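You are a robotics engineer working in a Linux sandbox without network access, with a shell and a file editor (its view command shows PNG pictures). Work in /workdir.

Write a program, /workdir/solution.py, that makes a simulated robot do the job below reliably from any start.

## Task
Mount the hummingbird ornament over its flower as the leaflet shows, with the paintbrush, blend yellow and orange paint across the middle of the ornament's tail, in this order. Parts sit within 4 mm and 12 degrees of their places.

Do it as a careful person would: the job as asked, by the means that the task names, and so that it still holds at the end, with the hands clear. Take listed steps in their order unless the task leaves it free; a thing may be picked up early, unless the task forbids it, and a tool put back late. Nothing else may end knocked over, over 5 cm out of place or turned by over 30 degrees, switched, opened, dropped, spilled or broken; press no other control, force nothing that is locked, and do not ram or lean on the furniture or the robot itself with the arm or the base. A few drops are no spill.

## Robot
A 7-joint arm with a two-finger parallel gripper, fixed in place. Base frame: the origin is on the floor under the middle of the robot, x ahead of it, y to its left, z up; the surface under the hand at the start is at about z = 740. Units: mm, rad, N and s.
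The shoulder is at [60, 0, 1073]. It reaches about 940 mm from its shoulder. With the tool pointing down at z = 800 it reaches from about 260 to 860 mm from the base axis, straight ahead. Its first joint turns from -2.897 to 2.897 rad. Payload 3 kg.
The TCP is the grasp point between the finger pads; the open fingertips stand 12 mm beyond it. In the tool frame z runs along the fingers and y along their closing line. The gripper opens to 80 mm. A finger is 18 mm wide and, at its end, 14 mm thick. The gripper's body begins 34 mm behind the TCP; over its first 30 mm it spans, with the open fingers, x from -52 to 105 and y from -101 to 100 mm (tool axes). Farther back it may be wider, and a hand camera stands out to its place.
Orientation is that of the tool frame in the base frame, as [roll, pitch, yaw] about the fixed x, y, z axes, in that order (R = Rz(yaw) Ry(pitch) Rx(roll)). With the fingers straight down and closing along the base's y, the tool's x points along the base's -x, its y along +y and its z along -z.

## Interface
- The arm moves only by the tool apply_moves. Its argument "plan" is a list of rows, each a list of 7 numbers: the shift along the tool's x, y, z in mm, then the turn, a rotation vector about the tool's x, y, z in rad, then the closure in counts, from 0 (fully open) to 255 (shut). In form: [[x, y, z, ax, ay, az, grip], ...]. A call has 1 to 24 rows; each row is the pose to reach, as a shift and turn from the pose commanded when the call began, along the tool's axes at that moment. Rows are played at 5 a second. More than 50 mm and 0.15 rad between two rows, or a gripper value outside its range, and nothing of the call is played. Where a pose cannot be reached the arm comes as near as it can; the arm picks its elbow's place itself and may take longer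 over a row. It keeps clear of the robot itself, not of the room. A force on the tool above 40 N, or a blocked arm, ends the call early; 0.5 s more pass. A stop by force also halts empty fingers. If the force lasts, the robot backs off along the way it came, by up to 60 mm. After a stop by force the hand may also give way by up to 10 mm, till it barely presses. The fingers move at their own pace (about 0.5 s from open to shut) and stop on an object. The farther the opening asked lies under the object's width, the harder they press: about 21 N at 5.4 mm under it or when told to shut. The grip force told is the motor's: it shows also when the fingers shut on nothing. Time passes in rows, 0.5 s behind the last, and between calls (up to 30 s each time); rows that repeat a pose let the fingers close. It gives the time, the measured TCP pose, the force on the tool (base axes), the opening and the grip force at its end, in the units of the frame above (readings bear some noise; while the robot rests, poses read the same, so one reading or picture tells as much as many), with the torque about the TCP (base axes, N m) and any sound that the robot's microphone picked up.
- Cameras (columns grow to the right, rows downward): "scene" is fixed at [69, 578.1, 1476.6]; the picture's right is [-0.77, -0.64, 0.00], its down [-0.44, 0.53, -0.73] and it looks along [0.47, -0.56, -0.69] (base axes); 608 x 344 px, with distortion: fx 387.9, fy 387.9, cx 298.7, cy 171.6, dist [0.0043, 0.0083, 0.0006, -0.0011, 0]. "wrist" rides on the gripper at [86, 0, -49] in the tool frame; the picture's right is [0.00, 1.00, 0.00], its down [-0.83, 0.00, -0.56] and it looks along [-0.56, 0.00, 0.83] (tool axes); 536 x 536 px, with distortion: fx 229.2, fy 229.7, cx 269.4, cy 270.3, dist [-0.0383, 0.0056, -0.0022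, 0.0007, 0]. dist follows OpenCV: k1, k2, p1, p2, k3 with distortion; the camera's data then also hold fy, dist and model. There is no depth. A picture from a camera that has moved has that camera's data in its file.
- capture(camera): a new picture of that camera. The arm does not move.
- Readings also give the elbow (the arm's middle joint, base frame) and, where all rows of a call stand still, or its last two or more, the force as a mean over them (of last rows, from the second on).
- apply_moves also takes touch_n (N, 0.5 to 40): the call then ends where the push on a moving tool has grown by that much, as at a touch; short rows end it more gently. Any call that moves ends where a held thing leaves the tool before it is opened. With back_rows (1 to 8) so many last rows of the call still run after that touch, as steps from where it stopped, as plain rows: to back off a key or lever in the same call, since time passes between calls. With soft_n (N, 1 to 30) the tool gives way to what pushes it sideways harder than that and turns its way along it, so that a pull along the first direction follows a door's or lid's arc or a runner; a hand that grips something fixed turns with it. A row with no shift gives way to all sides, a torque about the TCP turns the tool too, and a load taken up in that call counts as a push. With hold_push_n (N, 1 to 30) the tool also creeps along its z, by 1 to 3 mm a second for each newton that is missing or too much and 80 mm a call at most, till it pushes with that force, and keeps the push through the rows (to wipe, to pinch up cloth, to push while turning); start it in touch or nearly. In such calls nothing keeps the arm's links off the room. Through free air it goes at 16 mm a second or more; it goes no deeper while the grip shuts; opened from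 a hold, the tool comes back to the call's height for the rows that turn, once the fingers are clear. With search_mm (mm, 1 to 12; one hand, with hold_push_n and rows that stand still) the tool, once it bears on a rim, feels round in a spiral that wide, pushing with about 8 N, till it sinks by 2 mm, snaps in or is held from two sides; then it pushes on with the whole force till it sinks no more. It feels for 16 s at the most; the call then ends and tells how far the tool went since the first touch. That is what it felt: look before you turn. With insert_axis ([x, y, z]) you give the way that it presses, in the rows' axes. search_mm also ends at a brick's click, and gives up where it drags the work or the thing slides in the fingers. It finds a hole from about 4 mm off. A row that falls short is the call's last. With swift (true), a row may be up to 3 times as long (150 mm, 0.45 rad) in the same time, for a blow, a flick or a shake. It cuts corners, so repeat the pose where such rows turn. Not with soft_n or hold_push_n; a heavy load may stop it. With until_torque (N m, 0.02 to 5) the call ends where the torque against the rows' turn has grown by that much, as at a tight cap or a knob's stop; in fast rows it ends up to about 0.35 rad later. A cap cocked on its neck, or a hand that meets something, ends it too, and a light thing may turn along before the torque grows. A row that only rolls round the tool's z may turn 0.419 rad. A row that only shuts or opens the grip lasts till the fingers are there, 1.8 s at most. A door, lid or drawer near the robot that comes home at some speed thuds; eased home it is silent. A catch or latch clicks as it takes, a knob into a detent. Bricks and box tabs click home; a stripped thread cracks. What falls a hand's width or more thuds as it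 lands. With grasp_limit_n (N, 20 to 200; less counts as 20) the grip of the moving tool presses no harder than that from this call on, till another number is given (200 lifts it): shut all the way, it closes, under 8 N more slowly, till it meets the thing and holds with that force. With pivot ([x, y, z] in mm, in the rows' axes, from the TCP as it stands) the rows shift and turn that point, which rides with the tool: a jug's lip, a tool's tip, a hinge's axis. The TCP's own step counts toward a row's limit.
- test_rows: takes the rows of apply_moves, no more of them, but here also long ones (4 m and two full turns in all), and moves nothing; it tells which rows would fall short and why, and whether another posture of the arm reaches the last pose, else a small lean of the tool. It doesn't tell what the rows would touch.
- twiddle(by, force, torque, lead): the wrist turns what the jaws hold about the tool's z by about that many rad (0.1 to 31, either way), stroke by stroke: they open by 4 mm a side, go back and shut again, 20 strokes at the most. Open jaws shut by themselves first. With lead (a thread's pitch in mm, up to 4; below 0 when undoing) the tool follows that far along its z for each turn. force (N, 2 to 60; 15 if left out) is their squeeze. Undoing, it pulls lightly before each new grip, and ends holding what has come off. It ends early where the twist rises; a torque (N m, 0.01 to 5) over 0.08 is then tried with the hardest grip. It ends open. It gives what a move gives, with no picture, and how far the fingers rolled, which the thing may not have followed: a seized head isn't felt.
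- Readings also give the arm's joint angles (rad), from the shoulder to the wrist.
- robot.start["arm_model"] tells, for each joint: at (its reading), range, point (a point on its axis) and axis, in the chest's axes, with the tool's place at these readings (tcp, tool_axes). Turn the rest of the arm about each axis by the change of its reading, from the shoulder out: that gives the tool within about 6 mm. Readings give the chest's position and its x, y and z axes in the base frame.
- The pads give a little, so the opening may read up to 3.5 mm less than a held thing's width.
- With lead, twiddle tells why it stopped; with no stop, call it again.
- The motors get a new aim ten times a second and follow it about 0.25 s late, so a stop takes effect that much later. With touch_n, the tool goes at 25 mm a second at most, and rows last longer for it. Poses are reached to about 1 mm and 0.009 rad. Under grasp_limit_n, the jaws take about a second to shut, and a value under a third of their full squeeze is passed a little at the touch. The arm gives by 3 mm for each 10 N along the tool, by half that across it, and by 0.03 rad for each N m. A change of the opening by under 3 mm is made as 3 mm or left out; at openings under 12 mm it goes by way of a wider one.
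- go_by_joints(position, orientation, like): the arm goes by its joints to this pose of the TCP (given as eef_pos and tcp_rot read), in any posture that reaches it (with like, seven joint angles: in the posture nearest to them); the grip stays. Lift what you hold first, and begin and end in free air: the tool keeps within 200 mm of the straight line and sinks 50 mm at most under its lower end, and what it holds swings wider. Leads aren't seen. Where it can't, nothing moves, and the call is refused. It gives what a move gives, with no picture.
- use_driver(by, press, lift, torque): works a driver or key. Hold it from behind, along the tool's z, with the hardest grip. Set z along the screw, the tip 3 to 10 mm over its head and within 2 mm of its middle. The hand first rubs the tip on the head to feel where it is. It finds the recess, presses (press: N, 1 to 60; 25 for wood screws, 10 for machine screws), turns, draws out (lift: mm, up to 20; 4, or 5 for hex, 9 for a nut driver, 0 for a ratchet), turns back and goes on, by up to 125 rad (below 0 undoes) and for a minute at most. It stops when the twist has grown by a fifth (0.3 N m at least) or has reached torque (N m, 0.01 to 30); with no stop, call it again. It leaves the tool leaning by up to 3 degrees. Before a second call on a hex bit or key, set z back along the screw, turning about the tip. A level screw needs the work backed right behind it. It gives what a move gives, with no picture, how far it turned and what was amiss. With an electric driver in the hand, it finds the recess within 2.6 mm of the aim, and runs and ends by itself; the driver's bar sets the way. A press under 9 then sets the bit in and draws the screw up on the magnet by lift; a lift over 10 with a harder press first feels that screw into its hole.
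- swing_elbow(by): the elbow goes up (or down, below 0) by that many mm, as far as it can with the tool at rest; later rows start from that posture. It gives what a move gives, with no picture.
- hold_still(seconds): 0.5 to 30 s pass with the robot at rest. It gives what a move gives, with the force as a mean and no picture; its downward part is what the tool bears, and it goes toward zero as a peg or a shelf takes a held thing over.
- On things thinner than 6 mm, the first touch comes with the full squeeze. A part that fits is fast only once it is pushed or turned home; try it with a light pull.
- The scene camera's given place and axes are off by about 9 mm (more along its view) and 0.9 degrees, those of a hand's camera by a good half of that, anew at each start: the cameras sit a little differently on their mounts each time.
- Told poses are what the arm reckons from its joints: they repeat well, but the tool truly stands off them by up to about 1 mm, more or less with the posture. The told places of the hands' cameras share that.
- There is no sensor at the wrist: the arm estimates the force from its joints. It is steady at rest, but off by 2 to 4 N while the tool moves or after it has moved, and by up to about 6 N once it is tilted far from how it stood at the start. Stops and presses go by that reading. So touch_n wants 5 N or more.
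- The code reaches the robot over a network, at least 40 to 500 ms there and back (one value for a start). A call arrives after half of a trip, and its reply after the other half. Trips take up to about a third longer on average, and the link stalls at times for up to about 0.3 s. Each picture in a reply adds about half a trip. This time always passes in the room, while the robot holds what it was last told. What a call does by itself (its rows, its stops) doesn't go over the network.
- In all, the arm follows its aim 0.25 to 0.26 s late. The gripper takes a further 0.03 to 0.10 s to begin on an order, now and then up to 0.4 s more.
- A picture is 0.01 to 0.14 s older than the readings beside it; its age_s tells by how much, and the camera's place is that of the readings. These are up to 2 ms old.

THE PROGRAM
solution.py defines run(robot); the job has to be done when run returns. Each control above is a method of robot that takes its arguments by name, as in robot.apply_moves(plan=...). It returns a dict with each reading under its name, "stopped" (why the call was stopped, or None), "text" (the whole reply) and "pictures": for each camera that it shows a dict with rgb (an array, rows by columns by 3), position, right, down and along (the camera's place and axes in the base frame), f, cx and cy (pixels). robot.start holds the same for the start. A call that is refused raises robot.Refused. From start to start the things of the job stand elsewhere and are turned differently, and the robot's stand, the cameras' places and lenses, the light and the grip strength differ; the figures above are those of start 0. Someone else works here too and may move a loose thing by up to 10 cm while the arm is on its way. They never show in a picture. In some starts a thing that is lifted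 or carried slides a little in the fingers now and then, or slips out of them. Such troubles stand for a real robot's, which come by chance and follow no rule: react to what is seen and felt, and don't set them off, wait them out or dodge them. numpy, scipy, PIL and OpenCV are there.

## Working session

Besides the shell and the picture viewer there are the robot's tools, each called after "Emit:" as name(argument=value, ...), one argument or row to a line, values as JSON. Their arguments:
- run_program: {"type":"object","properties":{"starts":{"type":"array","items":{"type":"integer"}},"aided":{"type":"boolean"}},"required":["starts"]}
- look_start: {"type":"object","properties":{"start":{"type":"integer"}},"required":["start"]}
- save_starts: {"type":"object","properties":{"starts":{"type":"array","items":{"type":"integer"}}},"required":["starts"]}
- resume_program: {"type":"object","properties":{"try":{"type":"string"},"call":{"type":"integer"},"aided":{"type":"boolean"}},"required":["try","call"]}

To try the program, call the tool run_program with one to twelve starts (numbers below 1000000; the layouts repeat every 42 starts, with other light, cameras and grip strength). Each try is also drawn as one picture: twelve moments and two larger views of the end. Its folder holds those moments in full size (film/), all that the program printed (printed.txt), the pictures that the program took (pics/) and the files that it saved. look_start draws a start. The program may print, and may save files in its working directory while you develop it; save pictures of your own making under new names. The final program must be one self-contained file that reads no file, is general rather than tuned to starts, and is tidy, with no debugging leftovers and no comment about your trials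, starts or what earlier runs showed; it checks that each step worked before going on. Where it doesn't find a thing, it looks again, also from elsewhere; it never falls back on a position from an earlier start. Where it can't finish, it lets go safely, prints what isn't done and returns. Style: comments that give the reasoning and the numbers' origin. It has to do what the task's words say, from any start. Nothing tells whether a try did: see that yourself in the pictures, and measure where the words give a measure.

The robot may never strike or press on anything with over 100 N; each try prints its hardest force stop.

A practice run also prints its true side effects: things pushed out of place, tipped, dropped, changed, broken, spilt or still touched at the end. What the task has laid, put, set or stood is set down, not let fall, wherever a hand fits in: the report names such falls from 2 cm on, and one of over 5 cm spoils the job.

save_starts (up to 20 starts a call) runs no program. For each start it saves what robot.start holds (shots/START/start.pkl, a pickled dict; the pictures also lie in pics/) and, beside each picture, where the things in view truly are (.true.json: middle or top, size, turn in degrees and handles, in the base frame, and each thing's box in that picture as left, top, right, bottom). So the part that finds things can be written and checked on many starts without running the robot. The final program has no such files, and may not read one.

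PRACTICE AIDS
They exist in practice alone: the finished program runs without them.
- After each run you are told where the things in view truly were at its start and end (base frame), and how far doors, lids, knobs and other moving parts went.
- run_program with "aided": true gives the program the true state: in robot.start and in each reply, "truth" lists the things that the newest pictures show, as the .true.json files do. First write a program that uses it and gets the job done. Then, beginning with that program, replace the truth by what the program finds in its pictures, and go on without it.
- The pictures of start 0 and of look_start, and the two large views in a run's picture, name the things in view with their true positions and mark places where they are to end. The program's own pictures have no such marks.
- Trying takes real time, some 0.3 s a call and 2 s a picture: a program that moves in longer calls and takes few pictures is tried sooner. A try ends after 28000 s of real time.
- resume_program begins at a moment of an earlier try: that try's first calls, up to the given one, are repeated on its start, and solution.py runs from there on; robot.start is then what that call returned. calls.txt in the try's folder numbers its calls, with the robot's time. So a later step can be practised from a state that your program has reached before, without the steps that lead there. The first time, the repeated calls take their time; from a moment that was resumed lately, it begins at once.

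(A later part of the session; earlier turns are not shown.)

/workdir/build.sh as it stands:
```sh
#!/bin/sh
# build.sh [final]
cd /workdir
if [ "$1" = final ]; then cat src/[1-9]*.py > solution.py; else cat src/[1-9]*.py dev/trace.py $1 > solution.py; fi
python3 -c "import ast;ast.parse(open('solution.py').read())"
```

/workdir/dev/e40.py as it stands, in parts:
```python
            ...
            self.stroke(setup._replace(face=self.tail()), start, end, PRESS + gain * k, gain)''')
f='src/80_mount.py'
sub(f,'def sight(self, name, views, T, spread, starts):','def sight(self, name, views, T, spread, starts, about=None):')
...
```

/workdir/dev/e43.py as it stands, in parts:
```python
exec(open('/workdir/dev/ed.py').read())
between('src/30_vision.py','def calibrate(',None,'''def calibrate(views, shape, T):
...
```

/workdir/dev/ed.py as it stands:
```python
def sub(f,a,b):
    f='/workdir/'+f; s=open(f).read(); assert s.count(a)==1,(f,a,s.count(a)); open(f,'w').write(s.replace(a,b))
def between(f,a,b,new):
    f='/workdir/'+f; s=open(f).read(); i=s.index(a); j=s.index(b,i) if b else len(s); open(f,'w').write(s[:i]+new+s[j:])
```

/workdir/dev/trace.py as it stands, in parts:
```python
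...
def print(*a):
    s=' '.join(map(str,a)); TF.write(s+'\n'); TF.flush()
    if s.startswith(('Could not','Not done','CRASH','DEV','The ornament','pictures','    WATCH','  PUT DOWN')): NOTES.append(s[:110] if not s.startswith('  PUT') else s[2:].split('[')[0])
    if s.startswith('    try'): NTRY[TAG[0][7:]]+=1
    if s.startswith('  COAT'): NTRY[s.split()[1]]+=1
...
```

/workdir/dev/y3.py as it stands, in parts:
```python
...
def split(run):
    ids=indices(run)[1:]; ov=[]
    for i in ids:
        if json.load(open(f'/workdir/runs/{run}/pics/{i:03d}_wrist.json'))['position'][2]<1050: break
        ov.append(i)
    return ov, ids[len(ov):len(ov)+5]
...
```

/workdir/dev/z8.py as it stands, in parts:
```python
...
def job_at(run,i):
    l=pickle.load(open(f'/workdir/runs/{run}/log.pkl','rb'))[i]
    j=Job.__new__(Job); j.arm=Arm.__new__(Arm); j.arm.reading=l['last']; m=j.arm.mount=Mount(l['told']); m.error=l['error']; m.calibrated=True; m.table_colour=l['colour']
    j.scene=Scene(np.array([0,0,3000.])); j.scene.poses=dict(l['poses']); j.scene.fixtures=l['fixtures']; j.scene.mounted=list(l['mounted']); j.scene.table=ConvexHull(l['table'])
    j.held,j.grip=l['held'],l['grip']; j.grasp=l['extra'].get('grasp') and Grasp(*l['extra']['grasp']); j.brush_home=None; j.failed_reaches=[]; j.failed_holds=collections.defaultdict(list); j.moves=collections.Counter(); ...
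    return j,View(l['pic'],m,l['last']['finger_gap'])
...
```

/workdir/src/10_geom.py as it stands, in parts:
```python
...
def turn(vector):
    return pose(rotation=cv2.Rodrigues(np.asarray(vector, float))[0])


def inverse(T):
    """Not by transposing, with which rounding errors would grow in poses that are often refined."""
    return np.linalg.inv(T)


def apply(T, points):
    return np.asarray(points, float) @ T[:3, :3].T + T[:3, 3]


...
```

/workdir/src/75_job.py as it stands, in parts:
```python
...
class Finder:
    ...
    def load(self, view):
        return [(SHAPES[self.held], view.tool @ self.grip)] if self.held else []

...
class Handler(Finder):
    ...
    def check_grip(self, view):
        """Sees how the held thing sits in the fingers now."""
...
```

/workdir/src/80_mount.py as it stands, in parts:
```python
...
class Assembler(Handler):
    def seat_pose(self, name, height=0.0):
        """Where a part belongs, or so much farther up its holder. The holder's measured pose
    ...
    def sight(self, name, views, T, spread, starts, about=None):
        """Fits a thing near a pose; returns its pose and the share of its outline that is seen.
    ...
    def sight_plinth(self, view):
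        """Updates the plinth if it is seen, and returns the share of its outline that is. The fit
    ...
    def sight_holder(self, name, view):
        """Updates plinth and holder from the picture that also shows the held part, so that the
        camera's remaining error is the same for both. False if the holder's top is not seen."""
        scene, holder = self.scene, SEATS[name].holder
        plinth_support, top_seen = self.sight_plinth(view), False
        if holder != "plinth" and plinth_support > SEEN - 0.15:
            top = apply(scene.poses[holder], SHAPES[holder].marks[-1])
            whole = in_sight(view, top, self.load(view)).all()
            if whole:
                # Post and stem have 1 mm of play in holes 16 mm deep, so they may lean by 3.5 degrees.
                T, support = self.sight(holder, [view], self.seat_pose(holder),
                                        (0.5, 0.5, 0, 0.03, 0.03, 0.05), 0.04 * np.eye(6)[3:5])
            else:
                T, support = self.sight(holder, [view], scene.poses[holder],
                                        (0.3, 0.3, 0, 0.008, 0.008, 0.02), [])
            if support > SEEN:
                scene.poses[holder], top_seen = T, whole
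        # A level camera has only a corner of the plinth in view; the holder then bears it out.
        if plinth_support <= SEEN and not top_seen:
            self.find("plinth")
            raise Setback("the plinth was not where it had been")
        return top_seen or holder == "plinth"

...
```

View /tmp/t.png

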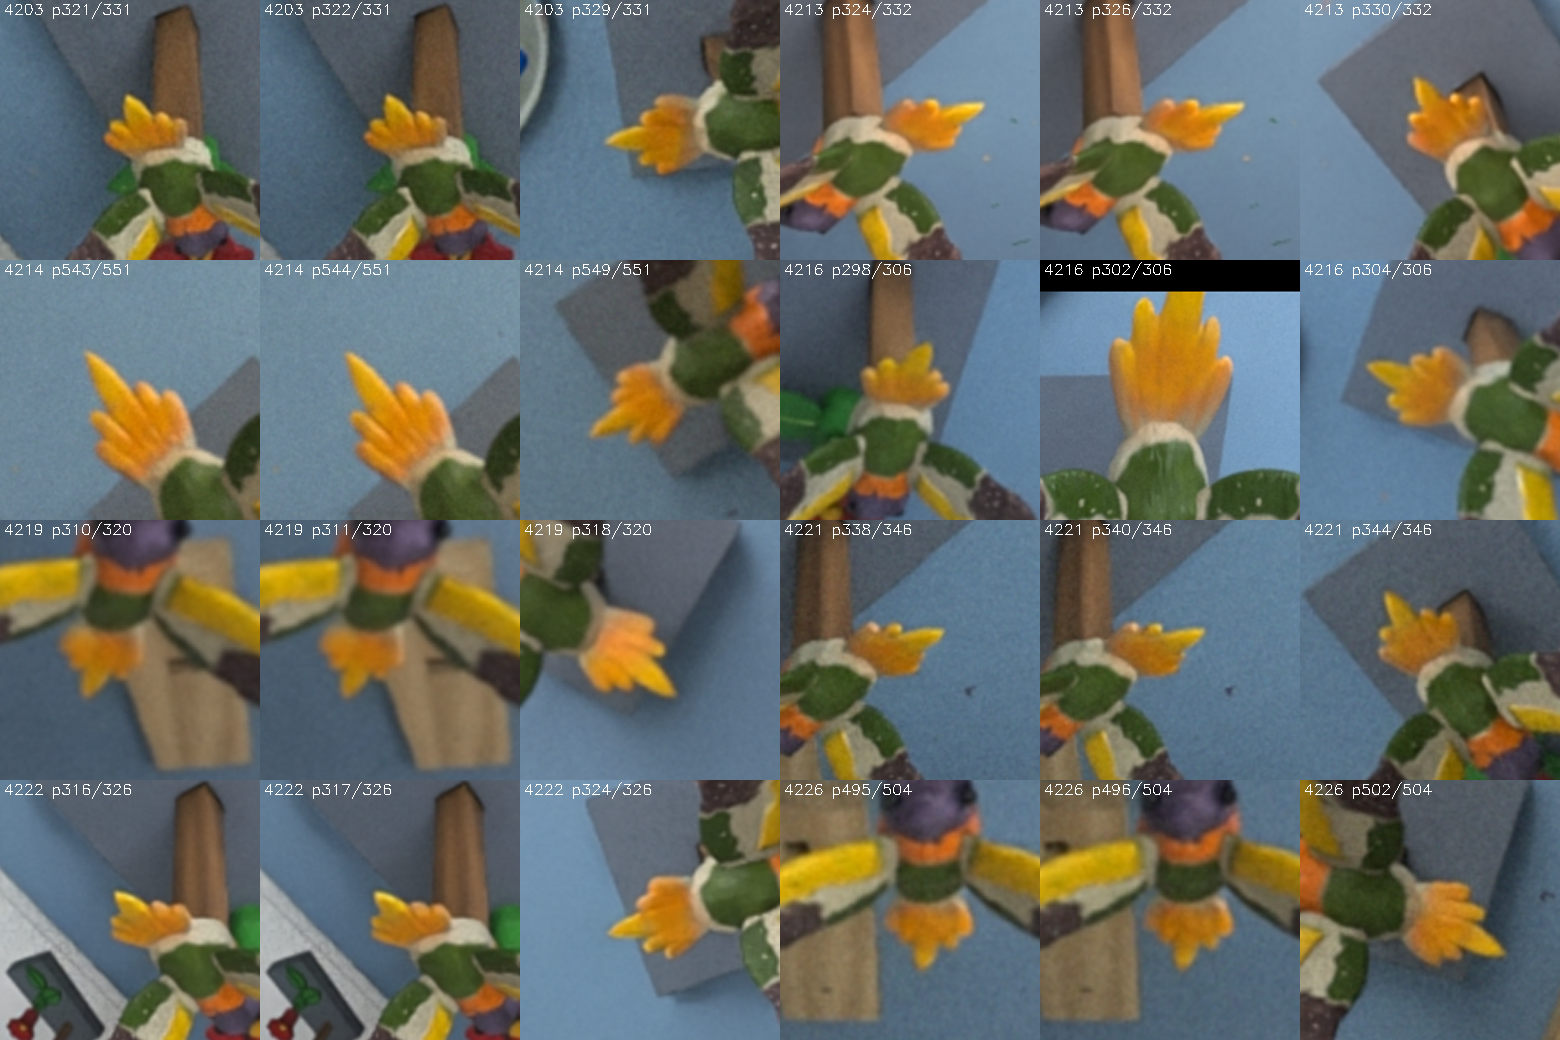

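```bash
cd /workdir; grep -E "try #|sight stem" runs/042_start4214/trace.txt | awk '/p5[3-9]|p6|p7|p8|p9|p10[0-9]|try #(1[4-9]|2)/' | cut -c1-110 | head -70; grep -E "^#?28[5-9]|^ *28[5-9]" runs/042_start4214/calls.txt | cut -c1-260
```

```text
    sight stem p53 0.79 [0.03, 0.3, 0.0] [-4.2, 0.6, -0.2] 
    sight stem p54 0.62 [0.05, 0.35, -0.0] [-4.4, 0.7, -0.3] 
    sight stem p55 0.71 [0.02, 0.36, -0.0] [-4.4, 0.7, -0.2] 
    try #146 [0.0, 0.0, 0.0] rim 0.1
    sight stem p57 0.48 [0.01, 0.37, -0.01] [-4.4, 0.6, -0.3] 
    sight stem p58 0.36 [-0.01, 0.34, -0.0] [-4.3, 0.6, -0.2] 
    sight stem p59 0.56 [0.01, 0.37, -0.01] [-4.4, 0.6, -0.3] 
    try #155 [0.0, 0.0, 0.0] rim 0.1
    sight stem p61 0.41 [0.06, 0.38, -0.01] [-4.4, 0.8, -0.3] 
    sight stem p62 0.04 [-0.03, 0.39, -0.01] [-4.5, 0.6, -0.2] 
    sight stem p63 0.71 [0.01, 0.37, -0.01] [-4.4, 0.6, -0.3] 
    try #164 [-0.3, -0.2, 0.5] rim 0.4
    try #167 [0.3, 0.2, 0.5] rim 0.0
    try #170 [-0.9, -0.7, 0.5] rim 0.2
    try #173 [-0.8, 0.4, 0.5] rim 0.2
    try #176 [0.2, -0.9, 0.5] rim 0.6
    sight stem p69 0.39 [-0.08, 0.41, -0.01] [-4.5, 0.5, -0.3] 
    sight stem p70 0.04 [0.04, 0.38, -0.01] [-4.4, 0.8, -0.2] 
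    try #183 [-0.4, 0.1, 0.5] rim 0.2
    try #186 [0.4, -0.1, 0.5] rim 0.2
    try #189 [-1.2, 0.2, 0.5] rim 0.1
    try #192 [-0.3, 0.8, 0.5] rim -0.0
    try #195 [-0.5, -0.7, 0.5] rim -0.0
    sight stem p76 0.59 [-0.02, 0.4, -0.01] [-4.5, 0.6, -0.2] 
    sight stem p77 0.83 [-0.05, 0.39, -0.01] [-4.5, 0.5, -0.3] 
    sight stem p78 0.77 [-0.07, 0.4, -0.01] [-4.5, 0.5, -0.3] 
    try #204 [-0.2, 0.9, 0.5] rim -0.1
    try #207 [0.8, -0.4, 0.5] rim 0.2
    try #210 [-1.5, -0.1, 0.5] rim 0.3
    try #213 [-0.5, -1.4, 0.5] rim 0.3
    try #216 [0.9, 0.7, 0.5] rim 0.2
    try #219 [-1.6, -1.2, 0.5] rim 0.2
    try #222 [0.4, 1.3, 0.5] rim 0.4
    try #225 [1.4, 0.1, 0.5] rim 0.4
    sight stem p87 0.60 [-0.18, 0.54, -0.02] [-4.8, 0.2, -0.4] 
    sight stem p88 0.39 [-0.15, 0.53, -0.02] [-4.8, 0.3, -0.4] 
    try #232 [0.5, 0.7, 0.5] rim 0.0
    try #235 [0.3, -0.8, 0.5] rim -0.1
    try #238 [-1.1, 1.0, 0.5] rim 0.2
    try #241 [-1.3, -0.6, 0.5] rim 0.1
    try #244 [1.2, -0.2, 0.5] rim 0.1
    try #247 [-2.0, 0.3, 0.5] rim 0.0
    try #250 [1.3, 0.6, 0.5] rim -0.1
    try #253 [1.1, -0.9, 0.5] rim 0.0
    sight stem p97 0.50 [-0.11, 0.53, -0.02] [-4.8, 0.4, -0.4] 
    sight stem p98 0.04 [-0.24, 0.57, -0.02] [-4.9, 0.1, -0.3] 
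    sight stem p99 0.72 [-0.18, 0.54, -0.02] [-4.8, 0.2, -0.4] 
    try #262 [-2.1, -0.6, 0.5] rim 0.2
    try #265 [-1.1, -1.9, 0.5] rim 0.4
    try #268 [-1.3, 1.0, 0.5] rim 0.7
    try #271 [0.7, -1.5, 0.5] rim 0.4
    try #274 [-0.7, 1.5, 0.5] rim 0.3
    try #277 [1.3, -1.0, 0.5] rim 0.4
    try #280 [-1.9, 0.5, 0.5] rim 0.3
    try #283 [0.0, -2.0, 0.5] rim 0.4
    try #286 [1.6, 1.2, 0.5] rim 0.2
    try #288 [-2.2, -1.7, 0.5] IN
285 501.1 s apply_moves
286 502.1 s apply_moves
287 502.3 s capture
288 506.6 s apply_moves
289 508.6 s apply_moves
```

```bash
cd /workdir/dev; cat z8.py | head -40; cat > /tmp/q.py <<'E'
import pickle,numpy as np,cv2
L=pickle.load(open('/workdir/runs/042_start4214/log.pkl','rb'))
for i in (44,46,47,48,53,55,57,63,77,99,108,109,112,123,127):
    l=L[i]; t=[x for x in l['truth'] or [] if x['name']=='flower stem']
    T=l['poses'].get('stem')
    print(i,l['tag'],[(x['centre'],x['tilt'],x['yaw']) for x in t], None if T is None else ((T@[0,0,34,1])[:3].round(1),(T@[0,0,68,1])[:3].round(1)))
ims=[cv2.resize(L[i]['pic']['rgb'][130:430,120:420,::-1],(500,500),interpolation=cv2.INTER_CUBIC) for i in (53,55,56,58,108,127)]
cv2.imwrite('/tmp/q.png',np.vstack([np.hstack(ims[:3]),np.hstack(ims[3:])]))
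E
python /tmp/q.py
```

```text
from off import *
import pickle,time
def job_at(run,i):
    l=pickle.load(open(f'/workdir/runs/{run}/log.pkl','rb'))[i]
    j=Job.__new__(Job); j.arm=Arm.__new__(Arm); j.arm.reading=l['last']; m=j.arm.mount=Mount(l['told']); m.error=l['error']; m.calibrated=True; m.table_colour=l['colour']
    j.scene=Scene(np.array([0,0,3000.])); j.scene.poses=dict(l['poses']); j.scene.fixtures=l['fixtures']; j.scene.mounted=list(l['mounted']); j.scene.table=ConvexHull(l['table'])
    j.held,j.grip=l['held'],l['grip']; j.grasp=l['extra'].get('grasp') and Grasp(*l['extra']['grasp']); j.brush_home=None; j.failed_reaches=[]; j.failed_holds=collections.defaultdict(list); j.moves=collections.Counter(); j.searches=collections.Counter(); j.setbacks=0; j.lost_at={}
    return j,View(l['pic'],m,l['last']['finger_gap'])
if __name__=='__main__':
    for i in (62,66,70):
        j,v=job_at('040_start4224',i); j.find=lambda n: print('find')
        j.check_grip(v)
        s=j.sight; j.sight=lambda *a,**k: (lambda r:(print('  ',a[0],round(r[1],2)),r)[1])(s(*a,**k))
        print(i,j.sight_holder('bird',v))
    for i in (71,76,88):
        j,v=job_at('040_start4227',i); t=time.time(); room=j.room(); B=back_in_reach(j.arm.pose,room); print(i,np.round(difference(B,j.arm.pose),2),round(room(B),1),(B-j.arm.pose)[:3,3].round(),round(time.time()-t,2))
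        j.go=lambda T: print('  go',len(find_route(j.arm.pose,T,room))); j.look=lambda: v
        j.look_at(j.scene.middle('bird'),130,10,0); print(round(time.time()-t,2))
44 insert upper leaf [([473.0, 288.0, 778.0], 3, -30.0)] (array([474.2, 288.2, 778.1]), array([474.4, 288.3, 812.1]))
46 insert upper leaf [([473.0, 288.0, 778.0], 3, -30.0)] (array([473.3, 288.3, 778. ]), array([472.2, 289.1, 812. ]))
47 confirm upper leaf [([474.0, 289.0, 778.0], 2, -30.0)] (array([473.4, 288.6, 778. ]), array([472.3, 289.4, 812. ]))
48 confirm upper leaf [([474.0, 289.0, 778.0], 2, -30.0)] (array([473.3, 288.5, 778. ]), array([472.3, 289.3, 812. ]))
53 insert flower [([474.0, 289.0, 778.0], 2, -30.0)] (array([473.2, 288.4, 778. ]), array([472.1, 289.2, 812. ]))
55 insert flower [([474.0, 289.0, 778.0], 2, -30.0)] (array([472.5, 285.7, 777.9]), array([470.8, 283.7, 811.8]))
57 insert flower [([474.0, 289.0, 778.0], 3, -29.0)] (array([473. , 285.7, 777.9]), array([471.3, 283.7, 811.8]))
63 insert flower [([474.0, 289.0, 778.0], 3, -30.0)] (array([473. , 285.9, 777.9]), array([471.3, 283.8, 811.8]))
77 insert flower [([474.0, 289.0, 778.0], 3, -30.0)] (array([472.3, 285.7, 777.9]), array([470.6, 283.7, 811.8]))
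99 insert flower [([475.0, 289.0, 778.0], 3, -30.0)] (array([473.3, 285.4, 777.9]), array([471.7, 283. , 811.8]))
108 insert flower [([475.0, 289.0, 778.0], 3, -30.0)] (array([473. , 285. , 777.9]), array([471.4, 282.5, 811.8]))
109 confirm flower [([475.0, 289.0, 778.0], 3, -30.0)] (array([474.6, 287.9, 778.1]), array([474.6, 287.9, 812.1]))
112 confirm flower [([475.0, 289.0, 778.0], 3, -30.0)] (array([474.1, 288. , 778.1]), array([474.1, 288. , 812.1]))
123 insert flower [([475.0, 289.0, 778.0], 3, -30.0)] (array([474.7, 287.6, 778.1]), array([474.7, 287.6, 812.1]))
127 confirm stem [([475.0, 289.0, 778.0], 3, -30.0)] (array([474.3, 288.1, 778.1]), array([474.3, 288.1, 812.1]))
```

View /tmp/q.png

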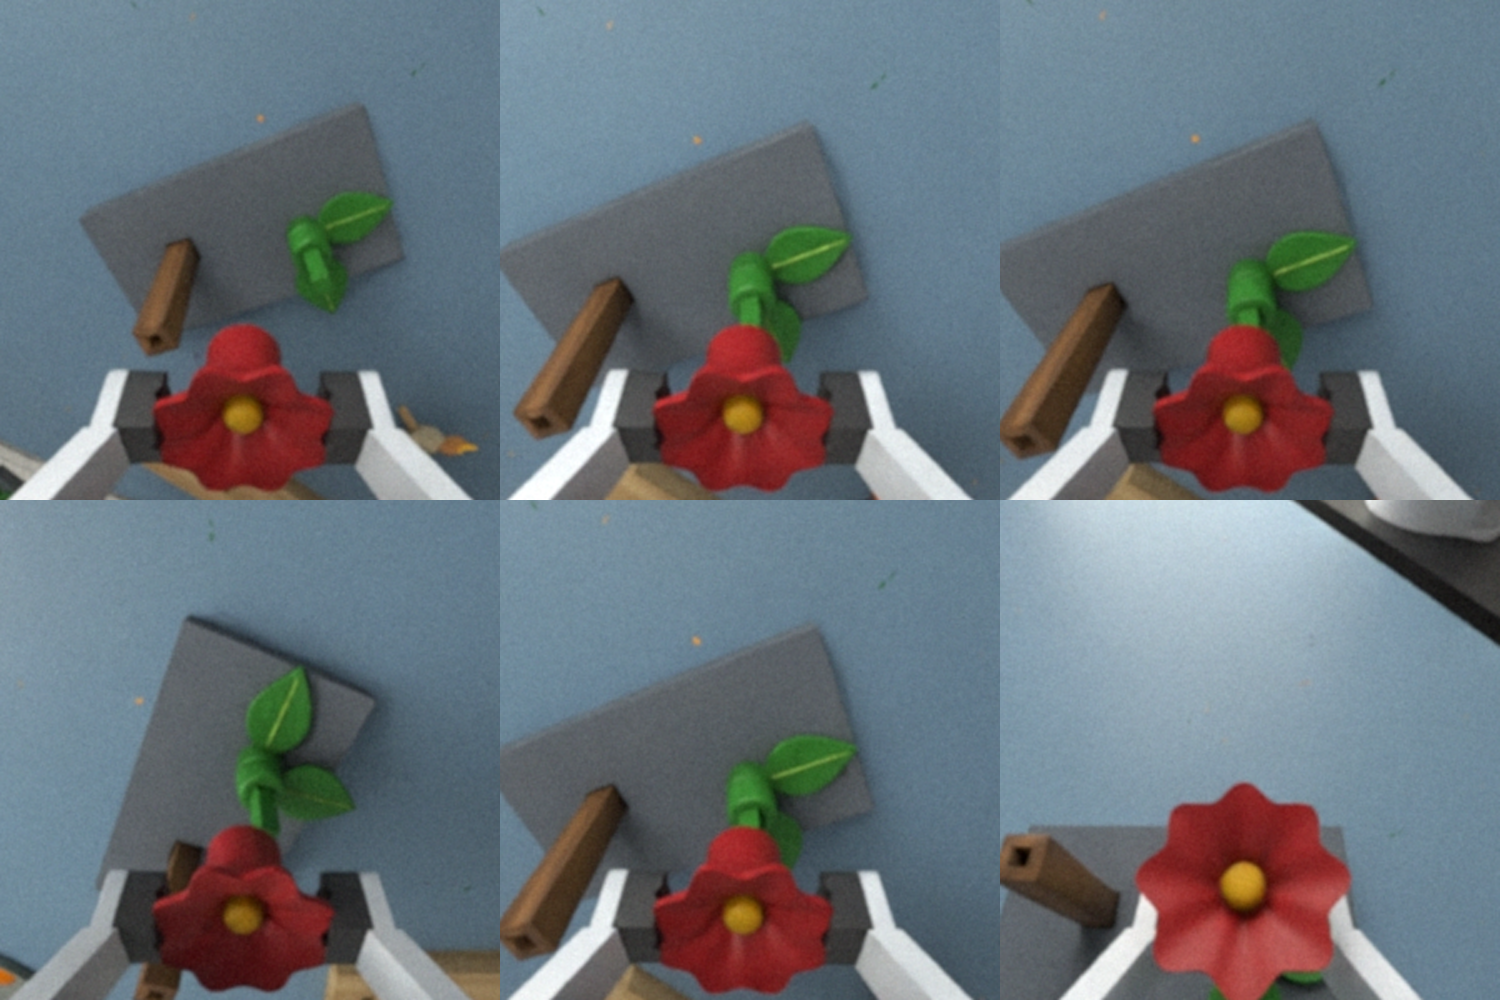

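```bash
cd /workdir; cat > /tmp/s.py <<'E'
import glob,re
rows=[]
for f in sorted(glob.glob('runs/0[34]*/trace.txt')):
    if int(f[5:8])<34: continue
    t=open(f).read()
    for seg in re.split(r'\n  insert ',t)[1:]:
        if not seg.startswith('flower'): continue
        seg=re.split(r'\nfound |\nCould',seg)[0]
        s=re.findall(r'sight stem p(\d+) ([\d.]+) \[.*?\] \[(.*?)\]',seg)
        if s: rows.append((f[5:].split('/')[0],s[0][0],s[0][1],s[0][2],s[-1][2],seg.count('try #')))
for r in rows: print(*r,sep=' | ')
E
python /tmp/s.py; sed -n '/^def fit/,/^def /p' src/30_vision.py
```

```text
034_start428 | 56 | 0.91 | 2.7, -0.2, -0.1 | 2.9, -0.3, -0.6 | 2
034_start438 | 66 | 0.98 | 2.6, 0.1, 0.1 | 2.4, -0.3, 0.0 | 2
034_start442 | 52 | 0.90 | 0.2, 0.4, 0.0 | 0.6, 0.6, 0.2 | 1
034_start443 | 69 | 0.98 | 1.8, 0.7, -0.0 | 0.6, -3.1, -0.5 | 2
034_start445 | 49 | 0.99 | -0.1, -0.5, -1.5 | 1.2, 1.9, 1.9 | 2
034_start446 | 50 | 0.98 | 0.0, 0.6, 0.2 | 0.1, 0.7, 0.2 | 1
034_start448 | 56 | 0.93 | 1.0, -1.4, -0.1 | 1.0, -1.4, -0.1 | 2
034_start449 | 52 | 0.71 | 1.2, 1.4, 0.3 | 1.7, 0.9, 0.3 | 12
036_start421 | 48 | 0.91 | 1.0, 0.1, 0.3 | 1.4, -2.0, -0.4 | 2
036_start422 | 68 | 0.93 | 1.4, 1.5, -0.5 | 1.4, 0.9, 0.7 | 1
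036_start427 | 57 | 0.92 | -0.5, 1.6, 0.6 | -0.2, 2.1, 0.4 | 1
036_start450 | 56 | 0.94 | 0.6, 0.7, -0.6 | -0.1, -2.9, 0.7 | 2
036_start454 | 54 | 0.63 | -0.1, 0.5, 0.3 | 0.2, 1.0, 0.1 | 2
036_start455 | 54 | 0.99 | 1.8, 1.4, -0.4 | 1.5, 1.5, -0.3 | 1
036_start457 | 50 | 0.95 | 1.1, -0.6, -0.2 | 1.2, -0.9, -0.1 | 2
036_start461 | 56 | 0.90 | 1.1, 1.0, -0.2 | 1.0, 1.2, 0.3 | 1
040_start2112 | 49 | 0.86 | 1.2, 0.2, 1.0 | 1.0, 0.4, 0.9 | 1
040_start2128 | 56 | 0.86 | 0.9, 1.0, 0.2 | 0.9, 1.0, 0.2 | 1
040_start2133 | 49 | 0.70 | 0.1, 1.7, 0.4 | -0.3, 0.7, 0.4 | 2
040_start4211 | 52 | 1.01 | 1.7, 0.9, 0.1 | 1.5, 1.6, -0.4 | 2
040_start4217 | 53 | 0.86 | 1.8, 0.6, -0.7 | 1.7, 0.6, -0.2 | 1
040_start4224 | 47 | 0.79 | 1.7, -0.5, 0.0 | 2.1, -0.3, 0.4 | 1
040_start4227 | 55 | 0.69 | 0.1, -0.1, 0.5 | 0.5, -0.5, 0.1 | 1
040_start4239 | 49 | 1.00 | 0.6, 0.3, -0.0 | 0.5, 0.3, -0.1 | 1
041_start4202 | 52 | 1.00 | 0.8, 1.0, 0.9 | 0.7, 1.2, 1.0 | 1
041_start4203 | 54 | 0.92 | 1.4, -0.0, -0.7 | 1.4, -0.0, -0.7 | 2
041_start4204 | 50 | 0.92 | 0.9, 0.3, -0.2 | 1.2, 0.6, -0.0 | 2
041_start4206 | 79 | 0.92 | 2.2, -0.4, -0.2 | 1.9, 0.3, 0.3 | 1
041_start4208 | 49 | 0.99 | 2.4, -0.4, -0.4 | 2.2, 0.2, -0.0 | 1
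041_start4209 | 52 | 0.73 | -0.1, 0.8, -0.1 | 0.1, 0.6, 0.1 | 1
041_start4224 | 50 | 0.79 | 2.4, 0.8, 0.1 | 2.5, 1.0, 0.3 | 1
041_start4227 | 67 | 0.88 | 0.5, -0.0, 0.4 | 0.2, -0.0, 0.5 | 2
042_start4203 | 57 | 0.81 | 0.2, 0.8, 0.7 | 0.3, 0.7, 0.7 | 1
042_start4213 | 49 | 0.77 | 2.4, 0.3, -0.6 | 2.0, 0.3, -0.5 | 1
042_start4214 | 53 | 0.79 | -4.2, 0.6, -0.2 | -4.8, 0.2, -0.4 | 38
042_start4214 | 123 | 0.04 | 0.0, 0.0, -0.0 | 0.0, 0.0, 0.0 | 3
042_start4216 | 51 | 0.87 | 2.0, -0.8, 0.1 | 1.8, -1.4, 0.2 | 1
042_start4219 | 56 | 0.94 | 1.4, -2.2, -0.3 | 1.9, -2.5, -0.3 | 1
042_start4221 | 52 | 0.97 | 0.9, 1.0, -1.0 | 0.9, 0.9, -1.0 | 1
042_start4222 | 49 | 0.96 | 1.4, -0.1, 0.1 | 1.3, -0.2, 0.1 | 1
042_start4226 | 101 | 0.85 | 2.9, 0.1, -0.2 | 3.2, 0.1, 0.8 | 3
def fit(views, shape, T, spread, about=None, hidden_by=(), reaches=(5, 4, 3, 2, 2), start=None):
    """Refines a pose. spread: how far it may shift along and turn about the axes of `about`
    (by default the base's axes at the shape's origin); zero holds that freedom fixed.
    start is a first guess of that change."""
    about = pose(T[:3, 3]) if about is None else about
    local = inverse(about) @ T

    def place(x):
        return [(about @ twist(x) @ local, view.camera) for view in views]

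    x, support = adjust([(view, shape, hidden_by) for view in views], place, spread, reaches, start)
    return about @ twist(x) @ local, support


def calibrate(views, shape, T):
```

```bash
cd /workdir/dev; cat > z11.py <<'E'
from z8 import *
import glob,re,sys
import z8
cache={}
_load=pickle.load
for f in sorted(glob.glob('/workdir/runs/04[012]*/trace.txt')):
    t=open(f).read(); run=f.split('/')[-2]
    seg=[s for s in re.split(r'\n  insert ',t)[1:] if s.startswith('flower')]
    if not seg: continue
    s=re.findall(r'sight stem p(\d+)',seg[0])
    if not s: continue
    i=int(s[0]); j,v=job_at(run,i)
    j.check_grip(v); j.sight_plinth(v)
    S=j.seat_pose('stem'); out=[]
    for lean,st in ((0,0.04),(0.022,0.025)):
        T,q=j.sight('stem',[v],S@turn(lean*X),(0.5,0.5,0,0.03,0.03,0.05),st*np.eye(6)[3:5])
        out.append((round(q,2),apply(inverse(S)@T,68*Z)[:2].round(1).tolist()))
    print(run,i,*out,'D',round(math.dist(out[0][1],out[1][1]),1))
E
time python z11.py
```

```text
Traceback (most recent call last):
  File "/workdir/dev/z11.py", line 13, in <module>
    j.check_grip(v); j.sight_plinth(v)
    ~~~~~~~~~~~~^^^
  File "/workdir/solution.py", line 2698, in g
    if after: after(self,r,x,*a,**k)
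              ~~~~~^^^^^^^^^^^^^^^^^
  File "/workdir/solution.py", line 2717, in <lambda>
    wrapm(Handler,'check_grip',before=lambda s,*a: s.grip,after=lambda s,r,x,*a: gl(s,x,*a))
                                                                                 ~~^^^^^^^^
  File "/workdir/solution.py", line 2716, in gl
    d=s.grip@inverse(x); print(f'    grip p{len(LOG)-1} q{Q[0]:.2f}',d[[0,2],3].round(1).tolist(),round(rotvec(d)[1]/DEG,1),terr(s.held,v.tool@s.grip))
                                                                                                                            ~~~~^^^^^^^^^^^^^^^^^^^^^^
  File "/workdir/solution.py", line 2702, in terr
    ts=[t for t in (LOG[-1]['truth'] or []) if t['name']==TN[name]]
                    ~~~^^^^
IndexError: list index out of range

real	0m0.776s
user	0m0.862s
sys	0m0.111s
```

```bash
cd /workdir; ./build.sh final; cd dev; time python z11.py
```

```text
040_start2112 49 (np.float64(0.86), [0.2, -1.6]) (np.float64(0.85), [0.2, -1.6]) D 0.0
040_start2128 56 (np.float64(0.86), [1.3, -1.2]) (np.float64(0.86), [1.3, -1.2]) D 0.0
040_start2133 49 (np.float64(0.7), [2.2, -0.1]) (np.float64(0.74), [2.2, -0.2]) D 0.1
040_start4211 52 (np.float64(1.01), [1.1, -2.2]) (np.float64(1.01), [1.1, -2.3]) D 0.1
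040_start4217 53 (np.float64(0.86), [0.7, -2.2]) (np.float64(0.89), [0.7, -2.2]) D 0.0
040_start4224 47 (np.float64(0.79), [-0.6, -2.1]) (np.float64(0.81), [-0.5, -2.2]) D 0.1
040_start4227 55 (np.float64(0.69), [-0.1, -0.1]) (np.float64(0.72), [-0.0, -0.2]) D 0.1
040_start4239 49 (np.float64(1.0), [0.3, -0.8]) (np.float64(1.0), [0.3, -0.8]) D 0.0
041_start4202 52 (np.float64(1.0), [1.2, -1.0]) (np.float64(0.94), [1.2, -1.1]) D 0.1
041_start4203 54 (np.float64(0.92), [-0.0, -1.8]) (np.float64(0.9), [-0.1, -1.9]) D 0.1
041_start4204 50 (np.float64(0.92), [0.4, -1.1]) (np.float64(0.92), [0.4, -1.2]) D 0.1
041_start4206 79 (np.float64(0.92), [-0.4, -2.8]) (np.float64(0.96), [-0.4, -2.8]) D 0.0
041_start4208 49 (np.float64(0.99), [-0.5, -3.0]) (np.float64(1.03), [-0.5, -3.0]) D 0.0
041_start4209 52 (np.float64(0.73), [1.0, 0.2]) (np.float64(0.71), [1.0, 0.2]) D 0.0
041_start4224 50 (np.float64(0.79), [0.9, -3.0]) (np.float64(0.89), [1.0, -2.8]) D 0.2
041_start4227 67 (np.float64(0.88), [-0.0, -0.5]) (np.float64(0.88), [-0.1, -0.6]) D 0.1
042_start4203 57 (np.float64(0.81), [1.0, -0.2]) (np.float64(0.79), [1.0, -0.3]) D 0.1
042_start4213 49 (np.float64(0.77), [0.3, -3.0]) (np.float64(0.76), [0.3, -3.0]) D 0.0
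042_start4214 53 (np.float64(0.79), [0.8, 5.3]) (np.float64(0.7), [0.7, -2.1]) D 7.4
042_start4216 51 (np.float64(0.87), [-1.0, -2.5]) (np.float64(0.87), [-1.0, -2.8]) D 0.3
042_start4219 56 (np.float64(0.94), [-2.8, -1.7]) (np.float64(0.94), [-2.7, -1.7]) D 0.1
042_start4221 52 (np.float64(0.97), [1.1, -1.1]) (np.float64(0.98), [1.2, -1.1]) D 0.1
042_start4222 49 (np.float64(0.96), [-0.1, -1.8]) (np.float64(0.95), [-0.1, -1.9]) D 0.1
042_start4226 101 (np.float64(0.85), [0.1, -3.6]) (np.float64(0.89), [0.1, -3.7]) D 0.1
real	0m13.587s
user	0m14.017s
sys	0m1.499s
```

```bash
cd /workdir; cp -r src src_bak42; python - <<'E'
exec(open('dev/ed.py').read())
sub('src/80_mount.py','''                T, support = self.sight(holder, [view], self.seat_pose(holder),
                                        (0.5, 0.5, 0, 0.03, 0.03, 0.05), 0.04 * np.eye(6)[3:5])
''','''                # With the leaves on, the stem only leans towards the upper one, by that one's weight.
                lean, play = (0.022, 0.025) if name == "flower" else (0.0, 0.04)
                T, support = self.sight(holder, [view], self.seat_pose(holder) @ turn(lean * X),
                                        (0.5, 0.5, 0, 0.03, 0.03, 0.05), play * np.eye(6)[3:5])
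''')
E
./build.sh final; awk 'length>110' solution.py; grep -n "pickle\|open(\|truth" solution.py; cd dev; python - <<'E'
from z8 import *
j,v=job_at('042_start4214',53); j.check_grip(v); print(j.sight_holder('flower',v), apply(j.scene.poses['stem'],68*Z).round(1))
j,v=job_at('042_start4226',92); j.check_grip(v); print(j.sight_holder('upper leaf',v), apply(j.scene.poses['stem'],68*Z).round(1))
E
md5sum ../solution.py
```

```text
True [474.6 290.4 812. ]
True [596.9 112.9 811.7]
0892e87ecde411203bea900eb13b43ba  ../solution.py
```

Emit:
run_program(
  starts=[6329,6331,6332,6334,6336,6337,6338,6340],
)

```text
start 6329: the program ran to its end; ended at 796 s after 350 calls; force stops 0; side effects: none; picture: runs/043_start6329/film.png
truly, at the start (base frame, mm): slate plinth middle [641.0, 190.0, 750.0], turned -1.0 degrees; oak post middle [677.0, 395.0, 789.0], turned -84.0 degrees; flower stem middle [681.0, 345.0, 778.0], turned -84.0 degrees; clay leaf middle [465.0, 257.0, 746.0], turned -114.0 degrees; clay leaf middle [571.0, 307.0, 746.0], turned -52.0 degrees; clay flower middle [469.0, 168.0, 755.0], turned 6.0 degrees; hummingbird ornament middle [471.0, 547.0, 758.0], turned 59.0 degrees; paintbrush middle [534.0, -43.0, 753.0], turned 17.0 degrees; paint dish middle [546.0, 9.0, 745.0], turned 3.0 degrees; drying block middle [674.0, 420.0, 749.0], turned -84.0 degrees
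truly, at the end (base frame, mm): slate plinth middle [641.0, 190.0, 750.0], turned -1.0 degrees; oak post middle [606.0, 195.0, 789.0], turned -91.0 degrees; clay leaf middle [692.0, 182.0, 766.0], turned 0.0 degrees; clay leaf middle [672.0, 160.0, 778.0], turned -90.0 degrees; clay flower middle [672.0, 181.0, 815.0], turned 0.0 degrees; hummingbird ornament middle [614.0, 197.0, 849.0], turned 0.0 degrees; paintbrush middle [534.0, -44.0, 754.0], turned 16.0 degrees; paint dish middle [538.0, 14.0, 745.0], turned 4.0 degrees; leaflet middle [884.0, 191.0, 873.0], turned -97.0 degrees; drying block middle [674.0, 420.0, 749.0], turned -85.0 degrees
Could not mount the flower: the flower is not where it was.
Could not paint the tail orange: the brush is not as it should be in the fingers.
The ornament is mounted and its tail painted.

start 6331: the program ran to its end; ended at 797 s after 242 calls; force stops 0; side effects: none; picture: runs/043_start6331/film.png
truly, at the start (base frame, mm): slate plinth middle [598.0, 162.0, 750.0], turned 14.0 degrees; oak post middle [760.0, 217.0, 789.0], turned -89.0 degrees; flower stem middle [761.0, 167.0, 778.0], turned -89.0 degrees; clay leaf middle [546.0, -17.0, 746.0], turned 167.0 degrees; clay leaf middle [783.0, 51.0, 746.0], turned 44.0 degrees; clay flower middle [854.0, 367.0, 755.0], turned -28.0 degrees; hummingbird ornament middle [753.0, 350.0, 773.0], turned 1.0 degrees; paintbrush middle [568.0, -146.0, 745.0], turned -116.0 degrees; drying block middle [759.0, 242.0, 749.0], turned -89.0 degrees
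truly, at the end (base frame, mm): slate plinth middle [598.0, 162.0, 750.0], turned 14.0 degrees; oak post middle [563.0, 159.0, 789.0], turned -76.0 degrees; flower stem middle [631.0, 161.0, 778.0], turned -76.0 degrees; clay leaf middle [636.0, 141.0, 778.0], turned -76.0 degrees; clay leaf middle [651.0, 167.0, 766.0], turned 14.0 degrees; clay flower middle [854.0, 367.0, 755.0], turned -28.0 degrees; hummingbird ornament middle [790.0, 378.0, 758.0], turned -28.0 degrees; paintbrush middle [568.0, -146.0, 745.0], turned -116.0 degrees; drying block middle [759.0, 243.0, 749.0], turned -89.0 degrees
Could not mount the flower: the fingers met something on their way to the flower.
Could not mount the flower: the fingers met something on their way to the flower.
Could not mount the flower: the fingers met something on their way to the flower.
Could not mount the flower: the fingers met something on their way to the flower.
Could not mount the flower: the fingers met something on their way to the flower.
Could not mount the flower: the fingers met something on their way to the flower.
Could not mount the flower: the fingers met something on their way to the flower.
Could not mount the flower: the fingers met something on their way to the flower.
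Could not mount the flower: the fingers met something on their way to the flower.
Could not mount the flower: the fingers met something on their way to the flower.
Not done: mount the flower; mount the bird; paint the tail yellow; paint the tail orange; check the ornament

start 6332: the program ran to its end; ended at 753 s after 340 calls; force stops 0; side effects: none; picture: runs/043_start6332/film.png
truly, at the start (base frame, mm): slate plinth middle [704.0, 135.0, 750.0], turned 102.0 degrees; oak post middle [744.0, 334.0, 789.0], turned -92.0 degrees; flower stem middle [742.0, 284.0, 778.0], turned -92.0 degrees; clay leaf middle [693.0, 557.0, 746.0], turned 51.0 degrees; clay leaf middle [664.0, 302.0, 746.0], turned -73.0 degrees; clay flower middle [472.0, 107.0, 755.0], turned 127.0 degrees; hummingbird ornament middle [395.0, 345.0, 758.0], turned 103.0 degrees; paintbrush middle [633.0, -73.0, 752.0], turned 10.0 degrees; brush rest middle [670.0, -180.0, 750.0], turned 0.0 degrees; paint dish middle [709.0, -64.0, 745.0], turned 2.0 degrees
truly, at the end (base frame, mm): slate plinth middle [704.0, 135.0, 750.0], turned 102.0 degrees; oak post middle [707.0, 100.0, 789.0], turned -78.0 degrees; clay leaf middle [726.0, 171.0, 778.0], turned 12.0 degrees; clay leaf middle [701.0, 187.0, 766.0], turned 102.0 degrees; clay flower middle [706.0, 166.0, 815.0], turned 101.0 degrees; hummingbird ornament middle [703.0, 107.0, 849.0], turned 102.0 degrees; paintbrush middle [633.0, -72.0, 752.0], turned 25.0 degrees; leaflet middle [933.0, 93.0, 873.0], turned -101.0 degrees; paint dish middle [713.0, -70.0, 745.0], turned 3.0 degrees; drying block middle [744.0, 359.0, 749.0], turned -92.0 degrees; brush rest middle [670.0, -180.0, 750.0],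 turned 0.0 degrees
The ornament is mounted and its tail painted.

start 6334: the program ran to its end; ended at 671 s after 264 calls; force stops 0; side effects: none; picture: runs/043_start6334/film.png
truly, at the start (base frame, mm): slate plinth middle [618.0, 160.0, 750.0], turned -5.0 degrees; oak post middle [573.0, 325.0, 789.0], turned -87.0 degrees; flower stem middle [576.0, 275.0, 778.0], turned -87.0 degrees; clay leaf middle [377.0, 408.0, 746.0], turned -131.0 degrees; clay leaf middle [602.0, 514.0, 746.0], turned 21.0 degrees; clay flower middle [672.0, 63.0, 755.0], turned -30.0 degrees; hummingbird ornament middle [401.0, 260.0, 758.0], turned 53.0 degrees; paintbrush middle [399.0, 64.0, 745.0], turned -168.0 degrees; paint dish middle [545.0, -45.0, 745.0], turned -5.0 degrees
truly, at the end (base frame, mm): slate plinth middle [618.0, 160.0, 750.0], turned -5.0 degrees; oak post middle [584.0, 168.0, 789.0], turned -95.0 degrees; clay leaf middle [670.0, 148.0, 766.0], turned -5.0 degrees; clay leaf middle [647.0, 129.0, 778.0], turned -95.0 degrees; clay flower middle [649.0, 149.0, 815.0], turned 175.0 degrees; hummingbird ornament middle [592.0, 169.0, 849.0], turned -5.0 degrees; paintbrush middle [399.0, 64.0, 745.0], turned -168.0 degrees; paint dish middle [542.0, -44.0, 745.0], turned -5.0 degrees; leaflet middle [845.0, 197.0, 873.0], turned -84.0 degrees; drying block middle [572.0, 350.0, 749.0], turned -87.0 degrees; brush rest middle [570.0, -180.0, 750.0], turned 0.0 degrees
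The ornament is mounted and its tail painted.

start 6336: the program ran to its end; ended at 967 s after 390 calls; force stops 0; side effects: none; picture: runs/043_start6336/film.png
truly, at the start (base frame, mm): slate plinth middle [449.0, 166.0, 750.0], turned 98.0 degrees; oak post middle [595.0, 134.0, 789.0], turned -85.0 degrees; flower stem middle [600.0, 84.0, 778.0], turned -85.0 degrees; clay leaf middle [432.0, 348.0, 746.0], turned 65.0 degrees; clay leaf middle [446.0, 21.0, 746.0], turned -170.0 degrees; clay flower middle [592.0, 321.0, 755.0], turned 70.0 degrees; hummingbird ornament middle [736.0, 369.0, 758.0], turned -83.0 degrees; paintbrush middle [459.0, -121.0, 745.0], turned 79.0 degrees; drying block middle [593.0, 159.0, 749.0], turned -85.0 degrees
truly, at the end (base frame, mm): slate plinth middle [449.0, 166.0, 750.0], turned 98.0 degrees; oak post middle [449.0, 131.0, 789.0], turned -82.0 degrees; clay leaf middle [474.0, 201.0, 778.0], turned 8.0 degrees; clay leaf middle [449.0, 218.0, 766.0], turned 98.0 degrees; clay flower middle [453.0, 198.0, 815.0], turned 99.0 degrees; hummingbird ornament middle [446.0, 138.0, 849.0], turned 99.0 degrees; paintbrush middle [467.0, -122.0, 754.0], turned 79.0 degrees; drying block middle [593.0, 159.0, 749.0], turned -85.0 degrees; paint dish middle [525.0, -142.0, 745.0], turned 32.0 degrees
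Could not mount the lower leaf: the lower leaf is not where it was.
Could not paint the tail yellow: the arm was stopped on its way.
Could not paint the tail orange: the brush is not as it should be in the fingers.
The ornament is mounted and its tail painted.

start 6337: the program ran to its end; ended at 660 s after 295 calls; force stops 0; side effects: none; picture: runs/043_start6337/film.png
truly, at the start (base frame, mm): slate plinth middle [491.0, 2.0, 750.0], turned 96.0 degrees; oak post middle [624.0, 181.0, 789.0], turned -89.0 degrees; flower stem middle [625.0, 131.0, 778.0], turned -89.0 degrees; clay leaf middle [741.0, 389.0, 746.0], turned 99.0 degrees; clay leaf middle [542.0, 395.0, 746.0], turned 66.0 degrees; clay flower middle [491.0, 295.0, 755.0], turned -105.0 degrees; hummingbird ornament middle [433.0, 192.0, 758.0], turned 101.0 degrees; paintbrush middle [590.0, -191.0, 752.0], turned 67.0 degrees; drying block middle [624.0, 206.0, 749.0], turned -89.0 degrees
truly, at the end (base frame, mm): slate plinth middle [491.0, 2.0, 750.0], turned 96.0 degrees; oak post middle [490.0, -33.0, 789.0], turned -84.0 degrees; clay leaf middle [493.0, 54.0, 766.0], turned 96.0 degrees; clay leaf middle [517.0, 36.0, 778.0], turned 6.0 degrees; clay flower middle [496.0, 33.0, 815.0], turned -83.0 degrees; hummingbird ornament middle [487.0, -26.0, 849.0], turned 96.0 degrees; paintbrush middle [590.0, -191.0, 752.0], turned 66.0 degrees; paint dish middle [575.0, -176.0, 745.0], turned 27.0 degrees; drying block middle [624.0, 206.0, 749.0], turned -89.0 degrees
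Could not mount the upper leaf: the upper leaf is not where it was.
The ornament is mounted and its tail painted.

start 6338: the program ran to its end; ended at 646 s after 267 calls; force stops 0; side effects: none; picture: runs/043_start6338/film.png
truly, at the start (base frame, mm): slate plinth middle [456.0, 335.0, 750.0], turned -151.0 degrees; oak post middle [441.0, 620.0, 789.0], turned -40.0 degrees; flower stem middle [479.0, 587.0, 778.0], turned -40.0 degrees; clay leaf middle [388.0, 491.0, 746.0], turned -169.0 degrees; clay leaf middle [260.0, 552.0, 746.0], turned -113.0 degrees; clay flower middle [551.0, 238.0, 755.0], turned 55.0 degrees; hummingbird ornament middle [395.0, 743.0, 758.0], turned 9.0 degrees; paintbrush middle [718.0, 279.0, 754.0], turned 74.0 degrees
truly, at the end (base frame, mm): slate plinth middle [456.0, 335.0, 750.0], turned -151.0 degrees; oak post middle [489.0, 347.0, 789.0], turned -61.0 degrees; clay leaf middle [407.0, 316.0, 766.0], turned -150.0 degrees; clay leaf middle [415.0, 346.0, 778.0], turned 119.0 degrees; clay flower middle [425.0, 328.0, 815.0], turned 119.0 degrees; hummingbird ornament middle [483.0, 342.0, 849.0], turned -152.0 degrees; paintbrush middle [719.0, 278.0, 754.0], turned 89.0 degrees; paint dish middle [673.0, 311.0, 745.0], turned 42.0 degrees; drying block middle [422.0, 636.0, 749.0], turned -40.0 degrees
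Could not mount the lower leaf: the lower leaf is not where it was.
The ornament is mounted and its tail painted.

start 6340: the program ran to its end; ended at 747 s after 323 calls; force stops 0; side effects: none; picture: runs/043_start6340/film.png
truly, at the start (base frame, mm): slate plinth middle [690.0, 72.0, 750.0], turned 18.0 degrees; oak post middle [774.0, 260.0, 789.0], turned -88.0 degrees; flower stem middle [776.0, 210.0, 778.0], turned -88.0 degrees; clay leaf middle [490.0, 247.0, 746.0], turned -135.0 degrees; clay leaf middle [688.0, 185.0, 746.0], turned 35.0 degrees; clay flower middle [538.0, 108.0, 755.0], turned 33.0 degrees; hummingbird ornament middle [545.0, 455.0, 758.0], turned 145.0 degrees; paintbrush middle [862.0, -146.0, 745.0], turned 169.0 degrees; brush rest middle [670.0, -230.0, 750.0], turned 0.0 degrees; paint dish middle [673.0, -91.0, 745.0], turned -12.0 degrees
truly, at the end (base frame, mm): slate plinth middle [690.0, 72.0, 750.0], turned 18.0 degrees; oak post middle [655.0, 66.0, 789.0], turned -162.0 degrees; clay leaf middle [728.0, 54.0, 778.0], turned -71.0 degrees; clay leaf middle [741.0, 81.0, 766.0], turned 17.0 degrees; clay flower middle [721.0, 74.0, 815.0], turned 19.0 degrees; hummingbird ornament middle [662.0, 70.0, 849.0], turned 19.0 degrees; paintbrush middle [861.0, -146.0, 745.0], turned 171.0 degrees; paint dish middle [669.0, -84.0, 745.0], turned -12.0 degrees; leaflet middle [945.0, 150.0, 873.0], turned -85.0 degrees; drying block middle [773.0, 285.0, 749.0], turned -88.0 degrees; brush rest middle [670.0, -230.0, 750.0], turned 0.0 degrees
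Could not mount the upper leaf: the upper leaf is not where it was.
The ornament is mounted and its tail painted.
```

```bash
cd /workdir; tail -75 runs/043_start6331/calls.txt | head -40; ls runs/043_start6331 runs/043_start6331/pics | tail -30
```

```text
168 457.1 s apply_moves
169 457.1 s capture
170 459.6 s apply_moves
171 459.7 s capture
172 490.6 s apply_moves
173 496.1 s apply_moves
174 497.1 s apply_moves
175 497.1 s capture
176 501.1 s apply_moves
177 502.2 s apply_moves
178 503.8 s hold_still
179 505.8 s apply_moves
180 511.4 s apply_moves
181 512.9 s apply_moves
182 513.0 s capture
183 516.0 s apply_moves
184 516.1 s capture
185 547.0 s apply_moves
186 552.5 s apply_moves
187 553.7 s apply_moves
188 553.8 s capture
189 557.1 s apply_moves
190 558.1 s apply_moves
191 559.7 s hold_still
192 565.5 s apply_moves
193 567.0 s apply_moves
194 567.1 s capture
195 572.3 s apply_moves
196 572.4 s capture
197 603.2 s apply_moves
198 604.9 s apply_moves
199 605.0 s capture
200 609.2 s apply_moves
201 610.2 s apply_moves
202 611.8 s hold_still
203 613.8 s apply_moves
204 619.4 s apply_moves
205 620.8 s apply_moves
206 620.8 s capture
207 623.9 s apply_moves
220_wrist.json
220_wrist.png
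225_wrist.json
225_wrist.png
231_wrist.json
231_wrist.png
233_wrist.json
233_wrist.png
237_wrist.json
237_wrist.png
244_wrist.json
244_wrist.png
246_wrist.json
246_wrist.png
250_wrist.json
250_wrist.png
256_wrist.json
256_wrist.png
258_wrist.json
258_wrist.png
262_wrist.json
262_wrist.png
270_wrist.json
270_wrist.png
272_wrist.json
272_wrist.png
277_wrist.json
277_wrist.png
283_wrist.json
283_wrist.png
```

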